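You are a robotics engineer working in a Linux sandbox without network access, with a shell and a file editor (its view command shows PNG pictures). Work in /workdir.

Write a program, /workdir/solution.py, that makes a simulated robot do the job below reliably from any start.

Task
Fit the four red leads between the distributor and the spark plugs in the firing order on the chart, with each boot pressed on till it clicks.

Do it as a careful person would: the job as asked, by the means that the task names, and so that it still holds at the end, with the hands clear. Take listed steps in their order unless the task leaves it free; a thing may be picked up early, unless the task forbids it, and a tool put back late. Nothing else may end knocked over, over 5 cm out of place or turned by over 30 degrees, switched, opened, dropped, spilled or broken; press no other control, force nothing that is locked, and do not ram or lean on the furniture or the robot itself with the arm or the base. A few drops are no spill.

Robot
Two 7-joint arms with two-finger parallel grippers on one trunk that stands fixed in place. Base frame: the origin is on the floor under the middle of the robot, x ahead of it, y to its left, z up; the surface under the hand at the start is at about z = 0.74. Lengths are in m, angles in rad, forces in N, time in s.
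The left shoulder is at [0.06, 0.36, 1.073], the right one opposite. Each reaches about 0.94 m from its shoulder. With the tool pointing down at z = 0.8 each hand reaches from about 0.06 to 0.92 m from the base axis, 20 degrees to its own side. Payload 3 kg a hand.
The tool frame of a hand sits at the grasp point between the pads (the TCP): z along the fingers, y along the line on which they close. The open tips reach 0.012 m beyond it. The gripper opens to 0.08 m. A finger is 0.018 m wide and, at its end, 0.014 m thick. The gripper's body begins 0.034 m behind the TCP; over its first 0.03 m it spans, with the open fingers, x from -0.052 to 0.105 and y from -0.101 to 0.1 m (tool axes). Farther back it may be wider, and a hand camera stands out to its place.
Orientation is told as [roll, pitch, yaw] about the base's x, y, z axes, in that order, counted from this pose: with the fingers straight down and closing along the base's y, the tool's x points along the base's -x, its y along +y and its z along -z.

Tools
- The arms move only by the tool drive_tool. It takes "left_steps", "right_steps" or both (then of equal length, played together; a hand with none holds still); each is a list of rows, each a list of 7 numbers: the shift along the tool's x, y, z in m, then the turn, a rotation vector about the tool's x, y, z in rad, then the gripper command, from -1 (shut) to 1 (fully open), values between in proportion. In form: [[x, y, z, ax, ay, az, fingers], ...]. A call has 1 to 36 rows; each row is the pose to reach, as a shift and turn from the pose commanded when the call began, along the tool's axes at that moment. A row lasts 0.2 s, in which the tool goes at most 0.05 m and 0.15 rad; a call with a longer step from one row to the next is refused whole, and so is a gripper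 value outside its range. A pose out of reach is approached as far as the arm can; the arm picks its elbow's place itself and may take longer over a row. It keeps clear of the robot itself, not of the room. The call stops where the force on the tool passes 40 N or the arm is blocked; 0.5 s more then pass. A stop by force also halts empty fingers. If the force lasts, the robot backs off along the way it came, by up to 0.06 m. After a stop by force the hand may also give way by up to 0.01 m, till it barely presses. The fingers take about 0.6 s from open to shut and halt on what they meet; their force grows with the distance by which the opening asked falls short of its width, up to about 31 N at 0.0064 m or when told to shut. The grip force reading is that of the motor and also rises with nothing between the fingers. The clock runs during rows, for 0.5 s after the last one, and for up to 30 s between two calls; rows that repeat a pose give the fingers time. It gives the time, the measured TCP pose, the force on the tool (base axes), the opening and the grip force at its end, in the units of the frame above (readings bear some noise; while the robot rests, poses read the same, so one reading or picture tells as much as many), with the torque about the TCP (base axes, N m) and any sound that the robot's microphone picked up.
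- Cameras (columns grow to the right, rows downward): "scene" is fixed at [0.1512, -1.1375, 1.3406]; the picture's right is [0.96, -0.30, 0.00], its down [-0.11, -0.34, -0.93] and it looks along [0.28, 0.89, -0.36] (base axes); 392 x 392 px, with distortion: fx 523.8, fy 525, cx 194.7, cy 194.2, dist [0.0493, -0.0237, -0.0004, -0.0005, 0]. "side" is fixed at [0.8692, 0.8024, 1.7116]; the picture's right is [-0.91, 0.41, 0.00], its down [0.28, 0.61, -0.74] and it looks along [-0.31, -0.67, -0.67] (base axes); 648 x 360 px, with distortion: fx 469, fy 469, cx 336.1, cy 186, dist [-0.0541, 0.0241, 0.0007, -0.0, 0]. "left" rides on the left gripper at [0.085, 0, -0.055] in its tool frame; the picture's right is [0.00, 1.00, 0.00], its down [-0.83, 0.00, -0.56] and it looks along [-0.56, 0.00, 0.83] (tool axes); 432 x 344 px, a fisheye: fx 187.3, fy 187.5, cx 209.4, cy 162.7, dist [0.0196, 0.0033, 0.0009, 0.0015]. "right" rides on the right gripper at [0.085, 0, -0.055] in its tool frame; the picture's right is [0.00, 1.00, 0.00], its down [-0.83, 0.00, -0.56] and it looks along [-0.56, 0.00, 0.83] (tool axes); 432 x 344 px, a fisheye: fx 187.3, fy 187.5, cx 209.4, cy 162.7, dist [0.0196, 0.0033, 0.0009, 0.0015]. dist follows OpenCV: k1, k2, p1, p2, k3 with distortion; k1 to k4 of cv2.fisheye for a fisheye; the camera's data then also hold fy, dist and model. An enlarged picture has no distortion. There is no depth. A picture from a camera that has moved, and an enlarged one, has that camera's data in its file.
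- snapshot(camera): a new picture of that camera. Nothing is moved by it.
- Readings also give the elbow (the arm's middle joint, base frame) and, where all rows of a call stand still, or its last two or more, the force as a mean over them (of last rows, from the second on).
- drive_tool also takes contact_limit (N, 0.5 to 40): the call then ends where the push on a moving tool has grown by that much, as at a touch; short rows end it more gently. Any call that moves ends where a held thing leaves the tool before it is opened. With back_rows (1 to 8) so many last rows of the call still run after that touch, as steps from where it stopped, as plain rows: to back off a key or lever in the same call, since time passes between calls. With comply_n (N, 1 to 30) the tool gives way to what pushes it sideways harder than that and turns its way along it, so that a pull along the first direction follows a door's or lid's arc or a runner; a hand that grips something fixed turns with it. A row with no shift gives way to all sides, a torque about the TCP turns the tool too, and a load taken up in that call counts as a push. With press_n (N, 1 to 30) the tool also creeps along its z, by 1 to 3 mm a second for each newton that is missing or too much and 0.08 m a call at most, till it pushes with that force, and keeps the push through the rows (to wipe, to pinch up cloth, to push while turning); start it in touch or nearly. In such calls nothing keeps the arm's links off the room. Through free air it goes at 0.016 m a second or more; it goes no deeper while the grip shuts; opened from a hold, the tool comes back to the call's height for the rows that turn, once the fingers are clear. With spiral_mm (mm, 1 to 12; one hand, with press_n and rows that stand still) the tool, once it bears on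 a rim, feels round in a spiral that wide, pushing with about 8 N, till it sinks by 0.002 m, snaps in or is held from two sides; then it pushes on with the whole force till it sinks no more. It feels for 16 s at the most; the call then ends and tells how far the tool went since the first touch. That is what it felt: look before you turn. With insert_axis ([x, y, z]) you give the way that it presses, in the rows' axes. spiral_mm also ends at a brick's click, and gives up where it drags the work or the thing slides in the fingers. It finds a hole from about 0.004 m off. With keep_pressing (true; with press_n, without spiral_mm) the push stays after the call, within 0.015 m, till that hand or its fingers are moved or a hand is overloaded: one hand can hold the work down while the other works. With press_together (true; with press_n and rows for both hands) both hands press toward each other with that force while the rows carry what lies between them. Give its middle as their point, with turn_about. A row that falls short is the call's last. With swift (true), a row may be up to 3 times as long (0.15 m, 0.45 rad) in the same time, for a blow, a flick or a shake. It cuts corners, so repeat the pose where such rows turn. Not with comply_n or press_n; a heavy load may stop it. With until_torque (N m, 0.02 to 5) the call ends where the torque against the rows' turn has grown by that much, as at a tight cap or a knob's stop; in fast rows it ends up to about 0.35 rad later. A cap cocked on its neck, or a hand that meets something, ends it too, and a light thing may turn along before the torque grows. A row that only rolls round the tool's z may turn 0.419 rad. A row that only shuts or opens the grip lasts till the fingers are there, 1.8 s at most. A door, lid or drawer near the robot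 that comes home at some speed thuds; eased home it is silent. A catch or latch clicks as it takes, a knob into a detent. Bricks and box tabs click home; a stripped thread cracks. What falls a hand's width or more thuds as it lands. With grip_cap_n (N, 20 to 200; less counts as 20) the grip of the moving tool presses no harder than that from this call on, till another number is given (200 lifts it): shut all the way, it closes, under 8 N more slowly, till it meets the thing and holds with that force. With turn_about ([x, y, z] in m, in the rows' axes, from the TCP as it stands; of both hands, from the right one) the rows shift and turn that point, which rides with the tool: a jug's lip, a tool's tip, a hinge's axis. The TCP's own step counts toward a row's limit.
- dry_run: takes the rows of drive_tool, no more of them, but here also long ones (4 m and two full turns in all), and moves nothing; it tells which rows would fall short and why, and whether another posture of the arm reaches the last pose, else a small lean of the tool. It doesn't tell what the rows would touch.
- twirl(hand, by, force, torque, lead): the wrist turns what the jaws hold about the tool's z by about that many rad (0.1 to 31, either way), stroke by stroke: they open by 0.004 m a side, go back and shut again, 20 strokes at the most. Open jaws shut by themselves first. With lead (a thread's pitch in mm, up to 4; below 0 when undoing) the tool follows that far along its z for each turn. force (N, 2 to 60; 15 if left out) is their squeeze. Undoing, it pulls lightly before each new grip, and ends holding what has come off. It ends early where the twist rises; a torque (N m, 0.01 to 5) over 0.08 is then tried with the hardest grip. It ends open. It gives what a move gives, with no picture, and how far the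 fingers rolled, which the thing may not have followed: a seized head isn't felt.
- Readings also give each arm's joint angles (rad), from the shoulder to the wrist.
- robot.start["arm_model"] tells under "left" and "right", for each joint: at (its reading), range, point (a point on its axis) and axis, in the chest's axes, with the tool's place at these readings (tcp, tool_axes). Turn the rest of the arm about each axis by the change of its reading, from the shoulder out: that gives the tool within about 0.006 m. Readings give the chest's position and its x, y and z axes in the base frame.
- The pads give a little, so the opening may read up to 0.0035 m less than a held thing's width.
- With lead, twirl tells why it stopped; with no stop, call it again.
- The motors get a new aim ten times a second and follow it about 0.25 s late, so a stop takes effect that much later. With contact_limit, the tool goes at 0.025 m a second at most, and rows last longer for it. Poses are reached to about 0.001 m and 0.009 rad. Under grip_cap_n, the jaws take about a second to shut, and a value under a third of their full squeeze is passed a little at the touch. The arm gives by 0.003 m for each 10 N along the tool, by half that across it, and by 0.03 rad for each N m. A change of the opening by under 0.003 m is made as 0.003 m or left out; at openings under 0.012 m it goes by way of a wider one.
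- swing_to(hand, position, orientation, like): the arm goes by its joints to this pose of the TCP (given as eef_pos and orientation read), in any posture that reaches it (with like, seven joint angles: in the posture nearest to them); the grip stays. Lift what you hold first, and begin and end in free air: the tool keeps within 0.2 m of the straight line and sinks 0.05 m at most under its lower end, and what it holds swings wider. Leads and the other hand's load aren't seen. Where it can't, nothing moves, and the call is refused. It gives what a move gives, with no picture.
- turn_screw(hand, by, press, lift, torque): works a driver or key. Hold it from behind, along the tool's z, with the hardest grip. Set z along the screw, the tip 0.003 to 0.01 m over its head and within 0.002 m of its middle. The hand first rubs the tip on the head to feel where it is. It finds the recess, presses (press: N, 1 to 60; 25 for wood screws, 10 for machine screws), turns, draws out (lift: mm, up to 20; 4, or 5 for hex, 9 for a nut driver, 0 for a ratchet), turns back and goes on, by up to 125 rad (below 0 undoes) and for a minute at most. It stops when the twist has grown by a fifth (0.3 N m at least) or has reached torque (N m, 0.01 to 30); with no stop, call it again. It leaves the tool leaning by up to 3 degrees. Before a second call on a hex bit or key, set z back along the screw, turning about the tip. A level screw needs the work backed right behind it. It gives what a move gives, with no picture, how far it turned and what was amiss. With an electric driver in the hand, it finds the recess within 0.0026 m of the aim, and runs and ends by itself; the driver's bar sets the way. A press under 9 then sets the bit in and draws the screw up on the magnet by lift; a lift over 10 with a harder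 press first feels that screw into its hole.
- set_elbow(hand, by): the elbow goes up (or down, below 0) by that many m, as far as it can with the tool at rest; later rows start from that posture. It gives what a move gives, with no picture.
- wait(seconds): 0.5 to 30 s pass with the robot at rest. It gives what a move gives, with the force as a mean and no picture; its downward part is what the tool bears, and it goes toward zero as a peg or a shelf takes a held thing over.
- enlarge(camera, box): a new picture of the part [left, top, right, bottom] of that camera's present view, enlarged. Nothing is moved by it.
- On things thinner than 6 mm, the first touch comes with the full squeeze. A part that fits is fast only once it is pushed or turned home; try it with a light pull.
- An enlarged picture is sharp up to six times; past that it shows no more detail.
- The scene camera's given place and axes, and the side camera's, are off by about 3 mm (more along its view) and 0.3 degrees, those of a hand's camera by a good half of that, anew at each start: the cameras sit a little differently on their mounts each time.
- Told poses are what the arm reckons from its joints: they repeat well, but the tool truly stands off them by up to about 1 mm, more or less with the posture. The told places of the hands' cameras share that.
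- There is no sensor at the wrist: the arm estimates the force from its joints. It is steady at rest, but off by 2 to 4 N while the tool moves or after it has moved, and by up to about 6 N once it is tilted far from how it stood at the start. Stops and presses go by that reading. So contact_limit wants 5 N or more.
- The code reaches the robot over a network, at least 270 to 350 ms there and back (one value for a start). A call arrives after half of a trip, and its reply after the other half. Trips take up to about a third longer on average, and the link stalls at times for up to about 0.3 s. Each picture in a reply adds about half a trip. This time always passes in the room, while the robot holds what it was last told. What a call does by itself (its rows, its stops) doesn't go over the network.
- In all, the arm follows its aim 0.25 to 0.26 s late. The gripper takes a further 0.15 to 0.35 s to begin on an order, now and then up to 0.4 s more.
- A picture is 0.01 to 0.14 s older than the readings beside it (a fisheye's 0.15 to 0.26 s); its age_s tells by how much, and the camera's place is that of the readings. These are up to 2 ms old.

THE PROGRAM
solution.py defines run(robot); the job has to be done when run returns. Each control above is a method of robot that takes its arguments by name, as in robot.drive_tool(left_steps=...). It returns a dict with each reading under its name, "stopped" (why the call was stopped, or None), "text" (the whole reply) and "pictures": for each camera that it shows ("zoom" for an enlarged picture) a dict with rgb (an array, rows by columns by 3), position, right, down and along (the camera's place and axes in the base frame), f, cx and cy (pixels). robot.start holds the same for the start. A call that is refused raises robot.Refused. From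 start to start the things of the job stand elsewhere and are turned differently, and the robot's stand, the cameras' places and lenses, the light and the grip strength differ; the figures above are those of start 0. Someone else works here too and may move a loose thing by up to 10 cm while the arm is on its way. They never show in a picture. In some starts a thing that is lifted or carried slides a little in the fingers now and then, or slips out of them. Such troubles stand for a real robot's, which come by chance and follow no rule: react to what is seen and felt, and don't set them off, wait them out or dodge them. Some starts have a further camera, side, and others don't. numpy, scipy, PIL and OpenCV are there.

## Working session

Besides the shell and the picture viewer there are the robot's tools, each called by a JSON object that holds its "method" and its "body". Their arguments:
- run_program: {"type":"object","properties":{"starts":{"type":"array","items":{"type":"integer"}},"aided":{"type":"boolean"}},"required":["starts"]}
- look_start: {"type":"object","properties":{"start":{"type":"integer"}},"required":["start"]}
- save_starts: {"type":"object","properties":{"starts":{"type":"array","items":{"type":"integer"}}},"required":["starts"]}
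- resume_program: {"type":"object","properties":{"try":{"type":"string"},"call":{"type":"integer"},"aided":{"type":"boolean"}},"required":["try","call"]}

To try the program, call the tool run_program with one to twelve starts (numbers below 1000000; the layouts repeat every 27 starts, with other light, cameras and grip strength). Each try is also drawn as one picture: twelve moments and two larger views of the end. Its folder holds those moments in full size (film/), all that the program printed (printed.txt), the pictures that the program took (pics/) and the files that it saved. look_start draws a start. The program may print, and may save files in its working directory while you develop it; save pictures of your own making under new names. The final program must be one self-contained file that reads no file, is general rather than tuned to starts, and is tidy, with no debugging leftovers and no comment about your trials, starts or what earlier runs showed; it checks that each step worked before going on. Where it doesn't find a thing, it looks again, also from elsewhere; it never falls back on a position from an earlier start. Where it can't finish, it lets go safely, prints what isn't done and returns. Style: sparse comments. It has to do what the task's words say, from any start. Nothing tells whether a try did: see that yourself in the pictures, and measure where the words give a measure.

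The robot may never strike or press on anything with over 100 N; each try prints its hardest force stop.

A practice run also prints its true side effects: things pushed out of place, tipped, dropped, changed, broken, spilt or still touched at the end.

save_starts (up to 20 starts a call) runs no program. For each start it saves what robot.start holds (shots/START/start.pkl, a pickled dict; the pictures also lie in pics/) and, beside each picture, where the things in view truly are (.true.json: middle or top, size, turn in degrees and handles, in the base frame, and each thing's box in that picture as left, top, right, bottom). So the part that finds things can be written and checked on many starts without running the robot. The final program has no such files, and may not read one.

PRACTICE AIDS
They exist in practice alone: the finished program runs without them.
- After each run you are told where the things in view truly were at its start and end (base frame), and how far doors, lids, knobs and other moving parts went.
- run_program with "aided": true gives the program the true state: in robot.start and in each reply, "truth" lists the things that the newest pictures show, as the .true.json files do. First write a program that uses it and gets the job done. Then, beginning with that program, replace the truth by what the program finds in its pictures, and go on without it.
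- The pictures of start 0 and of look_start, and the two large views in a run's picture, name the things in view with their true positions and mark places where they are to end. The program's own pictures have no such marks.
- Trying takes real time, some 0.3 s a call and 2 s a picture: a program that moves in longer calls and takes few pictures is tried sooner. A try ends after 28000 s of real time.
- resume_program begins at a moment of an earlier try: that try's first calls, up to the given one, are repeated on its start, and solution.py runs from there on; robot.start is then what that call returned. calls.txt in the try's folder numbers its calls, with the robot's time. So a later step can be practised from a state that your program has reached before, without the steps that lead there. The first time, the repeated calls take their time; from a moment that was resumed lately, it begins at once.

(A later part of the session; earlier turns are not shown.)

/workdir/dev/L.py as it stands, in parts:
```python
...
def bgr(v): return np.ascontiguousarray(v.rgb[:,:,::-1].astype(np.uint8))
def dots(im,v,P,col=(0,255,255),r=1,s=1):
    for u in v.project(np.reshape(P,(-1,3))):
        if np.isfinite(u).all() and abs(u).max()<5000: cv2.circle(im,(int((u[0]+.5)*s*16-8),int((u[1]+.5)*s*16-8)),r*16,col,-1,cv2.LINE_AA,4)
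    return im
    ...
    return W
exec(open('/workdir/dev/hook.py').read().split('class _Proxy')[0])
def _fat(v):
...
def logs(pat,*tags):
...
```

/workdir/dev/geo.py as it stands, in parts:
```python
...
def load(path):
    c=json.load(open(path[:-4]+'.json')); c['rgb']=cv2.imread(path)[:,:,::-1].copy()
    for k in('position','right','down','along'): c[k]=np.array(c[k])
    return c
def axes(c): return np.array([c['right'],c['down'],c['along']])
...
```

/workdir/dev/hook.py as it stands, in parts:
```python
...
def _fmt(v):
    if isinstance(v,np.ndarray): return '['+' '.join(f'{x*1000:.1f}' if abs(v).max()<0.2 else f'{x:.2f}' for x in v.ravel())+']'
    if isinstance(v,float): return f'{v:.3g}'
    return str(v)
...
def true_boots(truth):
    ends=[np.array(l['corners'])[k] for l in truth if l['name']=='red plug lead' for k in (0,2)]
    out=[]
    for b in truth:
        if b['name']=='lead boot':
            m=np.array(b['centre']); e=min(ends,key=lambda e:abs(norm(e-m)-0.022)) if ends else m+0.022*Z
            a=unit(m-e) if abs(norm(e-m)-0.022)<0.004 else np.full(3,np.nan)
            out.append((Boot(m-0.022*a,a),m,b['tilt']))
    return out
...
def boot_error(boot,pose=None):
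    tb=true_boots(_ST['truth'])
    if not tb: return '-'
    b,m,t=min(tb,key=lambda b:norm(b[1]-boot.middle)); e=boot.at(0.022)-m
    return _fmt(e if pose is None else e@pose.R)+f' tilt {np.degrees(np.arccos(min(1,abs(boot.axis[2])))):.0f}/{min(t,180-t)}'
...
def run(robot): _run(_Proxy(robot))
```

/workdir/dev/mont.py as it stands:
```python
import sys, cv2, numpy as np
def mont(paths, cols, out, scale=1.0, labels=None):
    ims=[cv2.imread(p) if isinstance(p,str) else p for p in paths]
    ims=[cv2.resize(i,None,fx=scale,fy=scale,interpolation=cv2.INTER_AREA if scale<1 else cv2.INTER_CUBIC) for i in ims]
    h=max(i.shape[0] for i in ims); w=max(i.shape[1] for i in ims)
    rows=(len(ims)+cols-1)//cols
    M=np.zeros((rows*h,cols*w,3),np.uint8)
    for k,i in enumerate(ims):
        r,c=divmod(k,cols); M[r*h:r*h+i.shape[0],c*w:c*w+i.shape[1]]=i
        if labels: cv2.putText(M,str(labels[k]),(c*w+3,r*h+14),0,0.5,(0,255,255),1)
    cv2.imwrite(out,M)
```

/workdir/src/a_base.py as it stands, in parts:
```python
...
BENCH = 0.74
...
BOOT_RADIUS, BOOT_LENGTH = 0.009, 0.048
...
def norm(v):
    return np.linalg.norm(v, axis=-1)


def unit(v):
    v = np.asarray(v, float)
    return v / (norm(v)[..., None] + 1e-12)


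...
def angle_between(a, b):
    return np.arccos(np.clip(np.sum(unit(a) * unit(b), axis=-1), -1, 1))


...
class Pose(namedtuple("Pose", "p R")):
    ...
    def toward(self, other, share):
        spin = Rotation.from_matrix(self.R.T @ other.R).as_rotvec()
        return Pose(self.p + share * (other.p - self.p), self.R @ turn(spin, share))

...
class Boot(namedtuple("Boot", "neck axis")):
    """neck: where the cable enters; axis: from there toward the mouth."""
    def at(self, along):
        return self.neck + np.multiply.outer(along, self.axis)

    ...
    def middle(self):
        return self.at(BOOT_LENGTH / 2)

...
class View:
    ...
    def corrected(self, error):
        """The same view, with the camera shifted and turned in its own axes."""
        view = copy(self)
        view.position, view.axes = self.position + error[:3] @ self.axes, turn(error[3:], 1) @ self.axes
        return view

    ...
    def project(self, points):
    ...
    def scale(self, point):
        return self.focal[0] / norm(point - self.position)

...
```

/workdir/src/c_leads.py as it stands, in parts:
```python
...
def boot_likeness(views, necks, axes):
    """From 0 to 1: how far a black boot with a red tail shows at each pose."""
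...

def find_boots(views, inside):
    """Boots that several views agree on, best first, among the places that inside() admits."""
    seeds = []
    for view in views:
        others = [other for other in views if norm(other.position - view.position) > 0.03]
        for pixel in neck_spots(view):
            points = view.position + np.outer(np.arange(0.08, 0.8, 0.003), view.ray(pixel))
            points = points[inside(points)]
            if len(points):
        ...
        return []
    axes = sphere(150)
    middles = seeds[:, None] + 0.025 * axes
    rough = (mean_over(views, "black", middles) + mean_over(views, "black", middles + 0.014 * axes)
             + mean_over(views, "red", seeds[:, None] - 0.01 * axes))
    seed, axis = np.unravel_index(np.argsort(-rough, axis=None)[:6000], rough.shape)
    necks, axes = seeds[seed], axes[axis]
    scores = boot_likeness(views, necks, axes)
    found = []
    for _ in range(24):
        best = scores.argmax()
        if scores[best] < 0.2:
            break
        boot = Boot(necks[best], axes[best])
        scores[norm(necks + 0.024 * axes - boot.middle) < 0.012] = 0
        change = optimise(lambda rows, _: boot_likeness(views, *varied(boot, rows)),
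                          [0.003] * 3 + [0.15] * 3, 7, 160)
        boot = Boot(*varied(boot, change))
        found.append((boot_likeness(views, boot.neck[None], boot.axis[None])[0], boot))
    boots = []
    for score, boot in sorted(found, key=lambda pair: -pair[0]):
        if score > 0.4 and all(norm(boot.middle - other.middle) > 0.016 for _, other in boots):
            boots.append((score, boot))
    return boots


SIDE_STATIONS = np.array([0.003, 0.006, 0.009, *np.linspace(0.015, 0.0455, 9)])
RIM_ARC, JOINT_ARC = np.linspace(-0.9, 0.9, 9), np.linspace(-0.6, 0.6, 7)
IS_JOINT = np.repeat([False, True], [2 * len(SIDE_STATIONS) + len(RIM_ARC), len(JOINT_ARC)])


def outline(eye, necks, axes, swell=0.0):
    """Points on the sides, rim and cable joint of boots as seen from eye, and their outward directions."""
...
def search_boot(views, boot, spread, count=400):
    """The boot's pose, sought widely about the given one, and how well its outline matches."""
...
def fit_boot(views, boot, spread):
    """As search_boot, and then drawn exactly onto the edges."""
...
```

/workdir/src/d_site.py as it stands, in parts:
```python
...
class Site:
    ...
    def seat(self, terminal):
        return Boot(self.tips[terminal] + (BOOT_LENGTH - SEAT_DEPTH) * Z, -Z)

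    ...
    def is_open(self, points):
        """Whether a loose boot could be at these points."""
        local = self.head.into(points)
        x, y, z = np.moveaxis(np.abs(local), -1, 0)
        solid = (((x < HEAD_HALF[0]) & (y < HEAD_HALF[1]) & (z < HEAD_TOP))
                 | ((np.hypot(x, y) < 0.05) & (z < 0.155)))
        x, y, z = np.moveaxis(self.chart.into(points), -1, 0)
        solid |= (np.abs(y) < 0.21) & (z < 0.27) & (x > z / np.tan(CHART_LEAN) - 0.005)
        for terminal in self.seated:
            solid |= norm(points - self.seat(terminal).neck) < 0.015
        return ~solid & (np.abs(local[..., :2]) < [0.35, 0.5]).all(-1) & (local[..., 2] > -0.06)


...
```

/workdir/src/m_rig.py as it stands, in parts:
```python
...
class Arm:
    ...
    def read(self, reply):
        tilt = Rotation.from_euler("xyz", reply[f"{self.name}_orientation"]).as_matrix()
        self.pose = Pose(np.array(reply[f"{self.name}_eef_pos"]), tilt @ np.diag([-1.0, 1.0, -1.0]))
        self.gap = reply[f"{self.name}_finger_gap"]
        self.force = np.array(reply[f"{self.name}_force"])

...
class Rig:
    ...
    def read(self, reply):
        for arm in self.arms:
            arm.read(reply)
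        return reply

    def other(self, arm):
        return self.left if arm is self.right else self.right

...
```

```bash
cd /workdir && python3 - <<'EOF'
s=open('src/c_leads.py').read()
a=s.index('    found = []\n    for _ in range(24):'); b=s.index('SIDE_STATIONS')
new='''    found = []
    for _ in range(tries):
        best = scores.argmax()
        if scores[best] < 0.15:
            break
        boot = Boot(necks[best], axes[best])
        scores[(norm(necks - boot.neck) < 0.012) & (axes @ boot.axis > 0.8)] = 0
        boot, match = search_boot(views, boot, [0.004] * 3 + [0.15] * 3, 150)
        found.append((match * boot_likeness(views, boot.neck[None], boot.axis[None])[0] ** 0.5, boot))
    boots = []
    for score, boot in sorted(found, key=lambda pair: -pair[0]):
        if score > 0.4 and not any(overlap(views, boot, other) for _, other in boots):
            boots.append((score, boot))
    return boots


def overlap(views, boot, other):
    """Whether two boots are one and the same in half of the views."""
    same = [norm(view.project(other.at(np.linspace(0, BOOT_LENGTH, 9))) - view.project(boot.middle)).min()
            < BOOT_RADIUS * view.scale(other.middle) for view in views]
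    return np.mean(same) >= 0.5


'''
s=s[:a]+new+s[b:]
s=s.replace('def find_boots(views, inside):','def find_boots(views, inside, tries=30):')
open('src/c_leads.py','w').write(s)
EOF
cat > dev/v4.py <<'EOF'
from L import *
C=pickle.load(open('cal.pkl','rb'))
for e in logs(sys.argv[1],'leads'):
    T={(b['name'],tuple(b['centre'])):b for v in e.views for b in v.truth}; T=[t for t in true_boots(list(T.values())) if t[1][2]<0.82]
    out=''; hit=set(); t0=time.time()
    for name,V in (('left',e.views[:3]),('right',e.views[3:])):
        if e.run in C: V=[v.corrected(C[e.run][name]) for v in V]
        for s,b in find_boots(V,e.site.is_open):
            d=[norm(t[1]-b.middle) for t in T]; k=int(np.argmin(d))
            if d[k]<0.008: hit.add(k); out+=f' {s:.2f}/{d[k]*1000:.0f}/{np.degrees(angle_between(T[k][0].axis,b.axis)):.0f}'
            else: out+=f' GHOST{s:.2f}({d[k]*1000:.0f},z{b.middle[2]:.2f})'
        out+=' |'
    print(e.run,e.i,f'{len(hit)}/{len(T)}',out,f'{time.time()-t0:.0f}s')
EOF
cd dev && python3 v4.py '016*'
```

```text
016_0 0 7/8  0.94/3/6 0.93/5/6 GHOST0.88(14,z0.74) 0.73/6/9 | 0.96/1/3 0.92/3/4 0.90/2/3 0.87/1/2 | 6s
016_13 0 7/8  0.96/5/8 0.95/4/2 GHOST0.86(13,z0.74) 0.84/2/1 | 0.92/2/2 0.92/3/1 0.92/4/3 0.85/5/5 0.83/3/11 | 5s
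016_13 1 5/6  0.96/5/5 GHOST0.90(14,z0.73) 0.81/2/2 GHOST0.49(21,z0.73) | 0.93/2/6 0.93/3/5 GHOST0.86(159,z0.83) 0.82/3/5 | 5s
016_13 2 3/4  0.90/3/3 GHOST0.89(14,z0.73) | 0.94/3/8 0.93/4/3 GHOST0.83(142,z0.83) GHOST0.51(158,z0.83) | 5s
016_19 0 8/8  0.95/1/3 0.91/3/0 0.87/1/2 0.77/3/2 | 0.88/2/7 0.86/2/8 0.85/4/9 GHOST0.80(10,z0.74) GHOST0.60(11,z0.74) 0.59/4/4 0.57/4/7 GHOST0.53(35,z0.82) | 5s
016_19 1 5/6  0.95/2/5 0.88/2/3 0.80/4/5 | GHOST0.83(114,z0.83) 0.80/8/5 0.80/8/13 0.58/2/3 GHOST0.50(35,z0.82) GHOST0.44(17,z0.76) | 5s
016_19 2 3/4  0.86/5/11 0.81/5/3 | GHOST0.83(114,z0.83) GHOST0.66(84,z0.83) 0.58/2/1 GHOST0.49(22,z0.78) GHOST0.47(65,z0.80) | 5s
016_3 0 8/8  0.95/5/9 0.93/6/7 0.91/5/4 0.88/6/4 0.67/4/10 GHOST0.46(36,z0.78) | 0.95/5/1 0.94/7/10 0.87/5/7 0.71/3/3 | 5s
016_3 1 6/6  0.94/6/6 0.94/5/7 0.87/6/6 GHOST0.45(9,z0.74) | 0.96/4/2 0.95/7/9 GHOST0.87(142,z0.83) 0.69/3/1 | 5s
016_3 2 4/4  0.96/5/3 0.95/7/8 | 0.96/4/2 0.94/4/3 GHOST0.87(189,z0.83) GHOST0.82(170,z0.83) | 5s
016_6 0 8/8  0.98/2/6 0.93/3/3 0.93/4/6 0.89/5/8 GHOST0.45(10,z0.74) GHOST0.41(45,z0.78) | 0.95/3/4 0.91/3/5 0.90/3/5 0.85/1/7 0.85/5/4 | 5s
016_9 0 8/8  0.93/5/11 0.93/5/7 0.92/3/11 0.91/3/2 0.56/6/1 | 0.92/6/6 0.92/6/3 0.87/4/4 GHOST0.69(16,z0.73) | 5s
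```

```bash
cd /workdir && python3 - <<'EOF'
s=open('src/c_leads.py').read()
s=s.replace('''        if score > 0.4 and not any(overlap(views, boot, other) for _, other in boots):
            boots.append((score, boot))
    return boots
''','''        if score > 0.4 and not any(overlap(views, boot, other) for _, other in boots):
            boots.append((score, boot))
    return [(score, settled(views, boot)) for score, boot in boots if inside(boot.neck)]


def settled(views, boot):
    """The boot fitted exactly, lying flat on the bench if the pictures allow it."""
    boot, match = fit_boot(views, boot, [0.003] * 3 + [0.08] * 3)
    rest = BENCH + BOOT_RADIUS
    if abs(boot.middle[2] - rest) > 0.025 or abs(boot.axis[2]) > 0.5:
        return boot
    eye = np.mean([view.position for view in views], axis=0)
    sights = boot.at(np.array([0, BOOT_LENGTH])) - eye
    neck, mouth = eye + sights * (rest - eye[2]) / sights[:, 2:]
    flat, flat_match = fit_boot(views, Boot(neck, unit(mouth - neck)), [0.003, 0.003, 0.0002, 0.08, 0.08, 0.005])
    return flat if flat_match > match - 0.06 else boot
''')
open('src/c_leads.py','w').write(s)
s=open('src/d_site.py').read()
s=s.replace("self.seat(terminal).neck) < 0.015","self.seat(terminal).neck) < 0.018")
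open('src/d_site.py','w').write(s)
s=open('dev/hook.py').read()
s=s.replace("out.append((Boot(m-0.022*a,a)","out.append((Boot(m-0.024*a,a)").replace("boot.at(0.022)-m","boot.middle-m")
open('dev/hook.py','w').write(s)
EOF
cat > dev/v5.py <<'EOF'
from L import *
C=pickle.load(open('cal.pkl','rb'))
ims=[]
for e,n in zip(logs(sys.argv[1],'hang'),logs(sys.argv[1],'near')):
    T=true_boots(e.truth); t=min(T,key=lambda t:norm(t[1]-e.expected))
    names=('right','left') if e.toward[1]<0 else ('left','right')
    V=e.views; W=e.extra; N=n.views
    if e.run in C: V=[v.corrected(C[e.run][names[0]]) for v in V]; N=[v.corrected(C[e.run][names[0]]) for v in N]; W=[v.corrected(C[e.run][names[1]]) for v in W]
    out=''; N[0].hidden[:]=0
    for U in (V,V+W):
        F=find_boots(U,lambda p:norm(p-e.expected)<0.12,10)
        out+=' |'+''.join(f' {s:.2f}/{norm(b.middle-t[1])*1000:.0f}/{np.degrees(angle_between(t[0].axis,b.axis)):.0f}' for s,b in F)
    if F:
        b,m=fit_boot(N,F[0][1],[0.003]*3+[0.08]*3); out+=f' near {m:.2f} '+_fmt(b.middle-t[1])+f'{np.degrees(angle_between(t[0].axis,b.axis)):.0f}'
        b,m=fit_boot(U+N,F[0][1],[0.003]*3+[0.08]*3); out+=f' all {m:.2f} '+_fmt(b.middle-t[1])+f'{np.degrees(angle_between(t[0].axis,b.axis)):.0f}'
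    print(e.run[4:],e.i,out)
    if len(ims)<12 and (not F or F[0][0]<0.7 or not ims): ims+=[cv2.resize(dots(bgr(v),v,t[0].at(np.array([0,0.048]))),(300,300)) for v in V+W+N]
mont(ims,4,'m1.png')
EOF
cd dev && rm -f m?.png; python3 v4.py '016*' > /tmp/o1 & cd /workdir/dev; python3 v5.py '016*'; wait; cat /tmp/o1
```

```text
0 0  | 0.69/13/6 | 0.48/13/5 near 0.81 [-0.0 -3.2 1.0]6 all 0.58 [-0.0 -0.3 0.3]0
0 1  | 0.97/2/1 | 0.98/1/1 near 0.92 [-0.7 1.1 -0.0]1 all 0.95 [-0.7 0.8 -0.0]1
13 0  | 0.82/2/1 |
13 1  | 0.62/3/4 | 0.76/1/2 near 0.82 [0.3 0.3 0.4]2 all 0.81 [0.2 1.5 -0.0]2
13 2  | 0.61/3/1 |
13 3  | 0.98/1/0 | 0.93/1/0 near 0.99 [0.7 -1.2 -0.8]0 all 0.96 [1.1 -0.9 -0.7]1
13 4  | 0.79/0/0 | 0.84/0/1 near 0.92 [-0.1 -0.3 0.2]0 all 0.86 [-0.2 0.2 0.2]0
13 5  | 0.97/1/1 | 0.96/0/1 near 0.99 [0.4 -0.2 0.2]1 all 0.95 [-0.3 -0.3 0.2]0
19 0  | 0.68/7/5 | 0.65/0/1 near 0.92 [-1.7 -0.5 -0.2]1 all 0.71 [-0.5 -0.3 -0.2]1
19 1  | 0.80/3/4 | 0.78/0/2 near 0.83 [0.3 -0.1 0.4]3 all 0.71 [-0.0 0.6 0.3]2
19 2  | 0.79/6/5 | 0.69/1/2 near 0.95 [-0.8 -1.1 -1.1]3 all 0.75 [-0.7 -1.0 -1.1]2
19 3  | 0.88/3/2 | 0.88/3/2 near 0.85 [-0.4 0.9 0.1]1 all 0.89 [-0.6 1.1 0.0]1
19 4  | 0.77/2/4 | 0.90/1/2 near 0.75 [-0.6 0.6 0.1]3 all 0.86 [-0.8 -0.3 0.1]2
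19 5  | 0.52/2/2 | 0.94/2/2 near 0.90 [-0.4 -1.0 -1.6]1 all 0.96 [-0.3 -1.3 -1.6]2
3 0  | 0.81/2/4 | 0.83/2/1 near 0.76 [0.4 2.2 -2.8]0 all 0.80 [0.2 0.1 -1.8]1
3 1  | 0.67/3/1 | 0.74/1/1 near 0.76 [0.3 1.4 -1.7]2 all 0.84 [0.4 -0.2 -1.5]1
3 2  | 0.69/3/2 | 0.74/2/1 near 0.91 [0.5 -1.0 -1.6]1 all 0.78 [0.4 -1.0 -1.4]2
6 0  | 0.96/2/1 | 0.95/2/1 near 0.65 [-0.4 0.6 0.9]4 all 0.86 [0.8 0.7 0.7]3
9 0  | 0.86/2/2 | 0.85/1/3 near 0.72 [1.4 -0.6 -0.0]1 all 0.90 [1.0 -0.2 -0.1]1
016_0 0 8/8  0.94/1/0 0.93/1/1 0.88/1/0 0.73/1/1 | 0.96/1/2 0.92/1/0 0.90/1/0 0.87/0/0 | 9s
016_13 0 8/8  0.96/1/2 0.95/1/1 0.86/1/1 0.84/1/0 | 0.92/1/1 0.92/0/0 0.92/1/3 0.85/2/3 0.83/1/2 | 10s
016_13 1 6/6  0.96/0/2 0.90/1/1 0.81/0/0 0.49/3/3 | 0.93/1/1 0.93/1/3 0.82/1/2 | 9s
016_13 2 4/4  0.90/0/0 0.89/1/1 | 0.94/1/1 0.93/1/3 | 7s
016_19 0 8/8  0.95/1/1 0.91/0/0 0.87/2/3 0.77/0/1 | 0.88/2/1 0.86/1/0 0.85/3/2 0.80/1/0 GHOST0.60(10,z0.75) 0.59/2/1 0.57/2/0 GHOST0.53(36,z0.82) | 11s
016_19 1 5/6  0.95/2/1 0.88/2/4 0.80/0/0 | 0.80/3/0 0.80/1/0 0.58/2/0 GHOST0.50(35,z0.82) GHOST0.44(15,z0.76) | 9s
016_19 2 3/4  0.86/3/6 0.81/0/0 | 0.58/2/1 GHOST0.49(23,z0.78) | 7s
016_3 0 8/8  0.95/1/1 0.93/1/1 0.91/3/2 0.88/2/0 0.67/2/2 GHOST0.46(31,z0.77) | 0.95/1/2 0.94/2/1 0.87/4/1 0.71/2/2 | 10s
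016_3 1 6/6  0.94/1/1 0.94/2/1 0.87/2/0 0.45/6/12 | 0.96/1/2 0.95/2/1 0.69/2/1 | 8s
016_3 2 4/4  0.96/1/0 0.95/1/0 | 0.96/4/2 0.94/2/1 | 7s
016_6 0 8/8  0.98/1/1 0.93/2/2 0.93/2/1 0.89/2/0 GHOST0.45(10,z0.74) GHOST0.41(45,z0.78) | 0.95/1/1 0.91/1/2 0.90/2/1 0.85/1/3 0.85/1/1 | 10s
016_9 0 8/8  0.93/1/0 0.93/1/2 0.92/0/1 0.91/0/1 0.56/1/3 | 0.92/3/0 0.92/2/2 0.87/3/0 GHOST0.69(16,z0.73) | 10s
```

View /workdir/dev/m1.png

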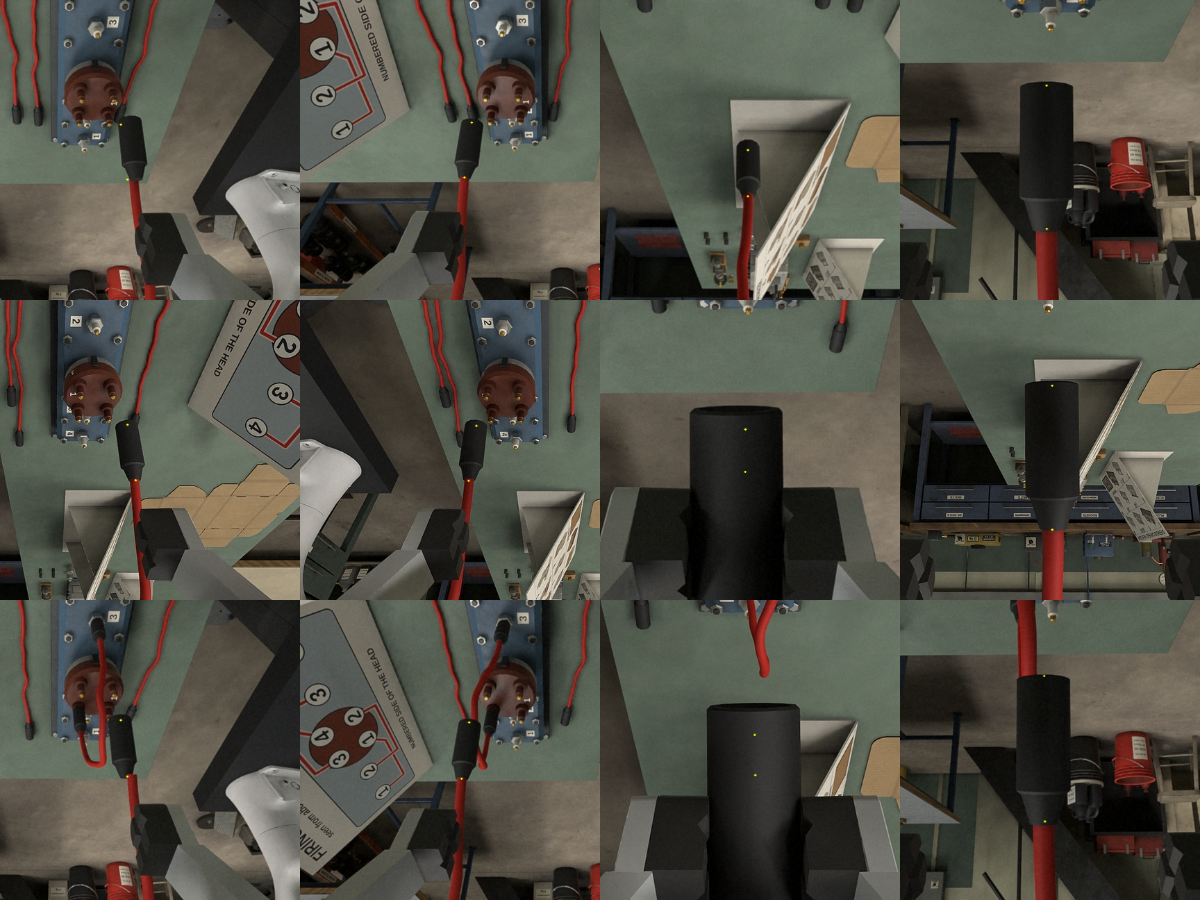

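```bash
cd /workdir && cat > dev/h1.py <<'EOF'
import numpy as np
from scipy.optimize import least_squares
def hang(L,lean,k,m,n=30):
    th=np.linspace(lean,2.9,n+1); ds=L/n
    for _ in range(3000):
        x=np.r_[0,np.cumsum(np.sin((th[1:]+th[:-1])/2))*ds]; z=np.r_[0,np.cumsum(np.cos((th[1:]+th[:-1])/2))*ds]
        bx=x[-1]+0.024*np.sin(th[-1]); xm=(x[1:]+x[:-1])/2
        M=np.array([((xm[i:]-xm[i]).sum()*ds+m*(bx-xm[i])) for i in range(n)])
        th+=0.03*(np.r_[lean,lean+np.cumsum(M*k*ds)]-th)
    return bx,z[-1]+0.024*np.cos(th[-1]),np.pi-th[-1]
for m in (0.05,0.15,0.3):
    r=least_squares(lambda p:(np.array(hang(0.3,np.pi/4,np.exp(p[0]),m))-[0.195,-0.198,0.28])*[1,1,0.1],[5.5],max_nfev=8); print(m,np.exp(r.x),r.fun)
    for L,ln in ((0.25,60),(0.2,85),(0.15,115)): print('  ',L,ln,np.round(hang(L,np.radians(ln),np.exp(r.x[0]),m),3))
EOF
python3 dev/h1.py
```

```text
0.05 [501.29206861] [-0.00018649 -0.00354921  0.00697188]
   0.25 60 [ 0.198 -0.153  0.549]
   0.2 85 [ 0.174 -0.128  0.694]
   0.15 115 [ 0.124 -0.12   0.683]
0.15 [320.16429853] [-0.00142675  0.00022869  0.00283607]
   0.25 60 [ 0.19  -0.158  0.463]
   0.2 85 [ 0.164 -0.137  0.578]
   0.15 115 [ 0.116 -0.127  0.582]
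0.3 [209.37865551] [-0.00229199  0.00248164  0.00051017]
   0.25 60 [ 0.185 -0.16   0.417]
   0.2 85 [ 0.158 -0.142  0.517]
   0.15 115 [ 0.111 -0.13   0.527]
```

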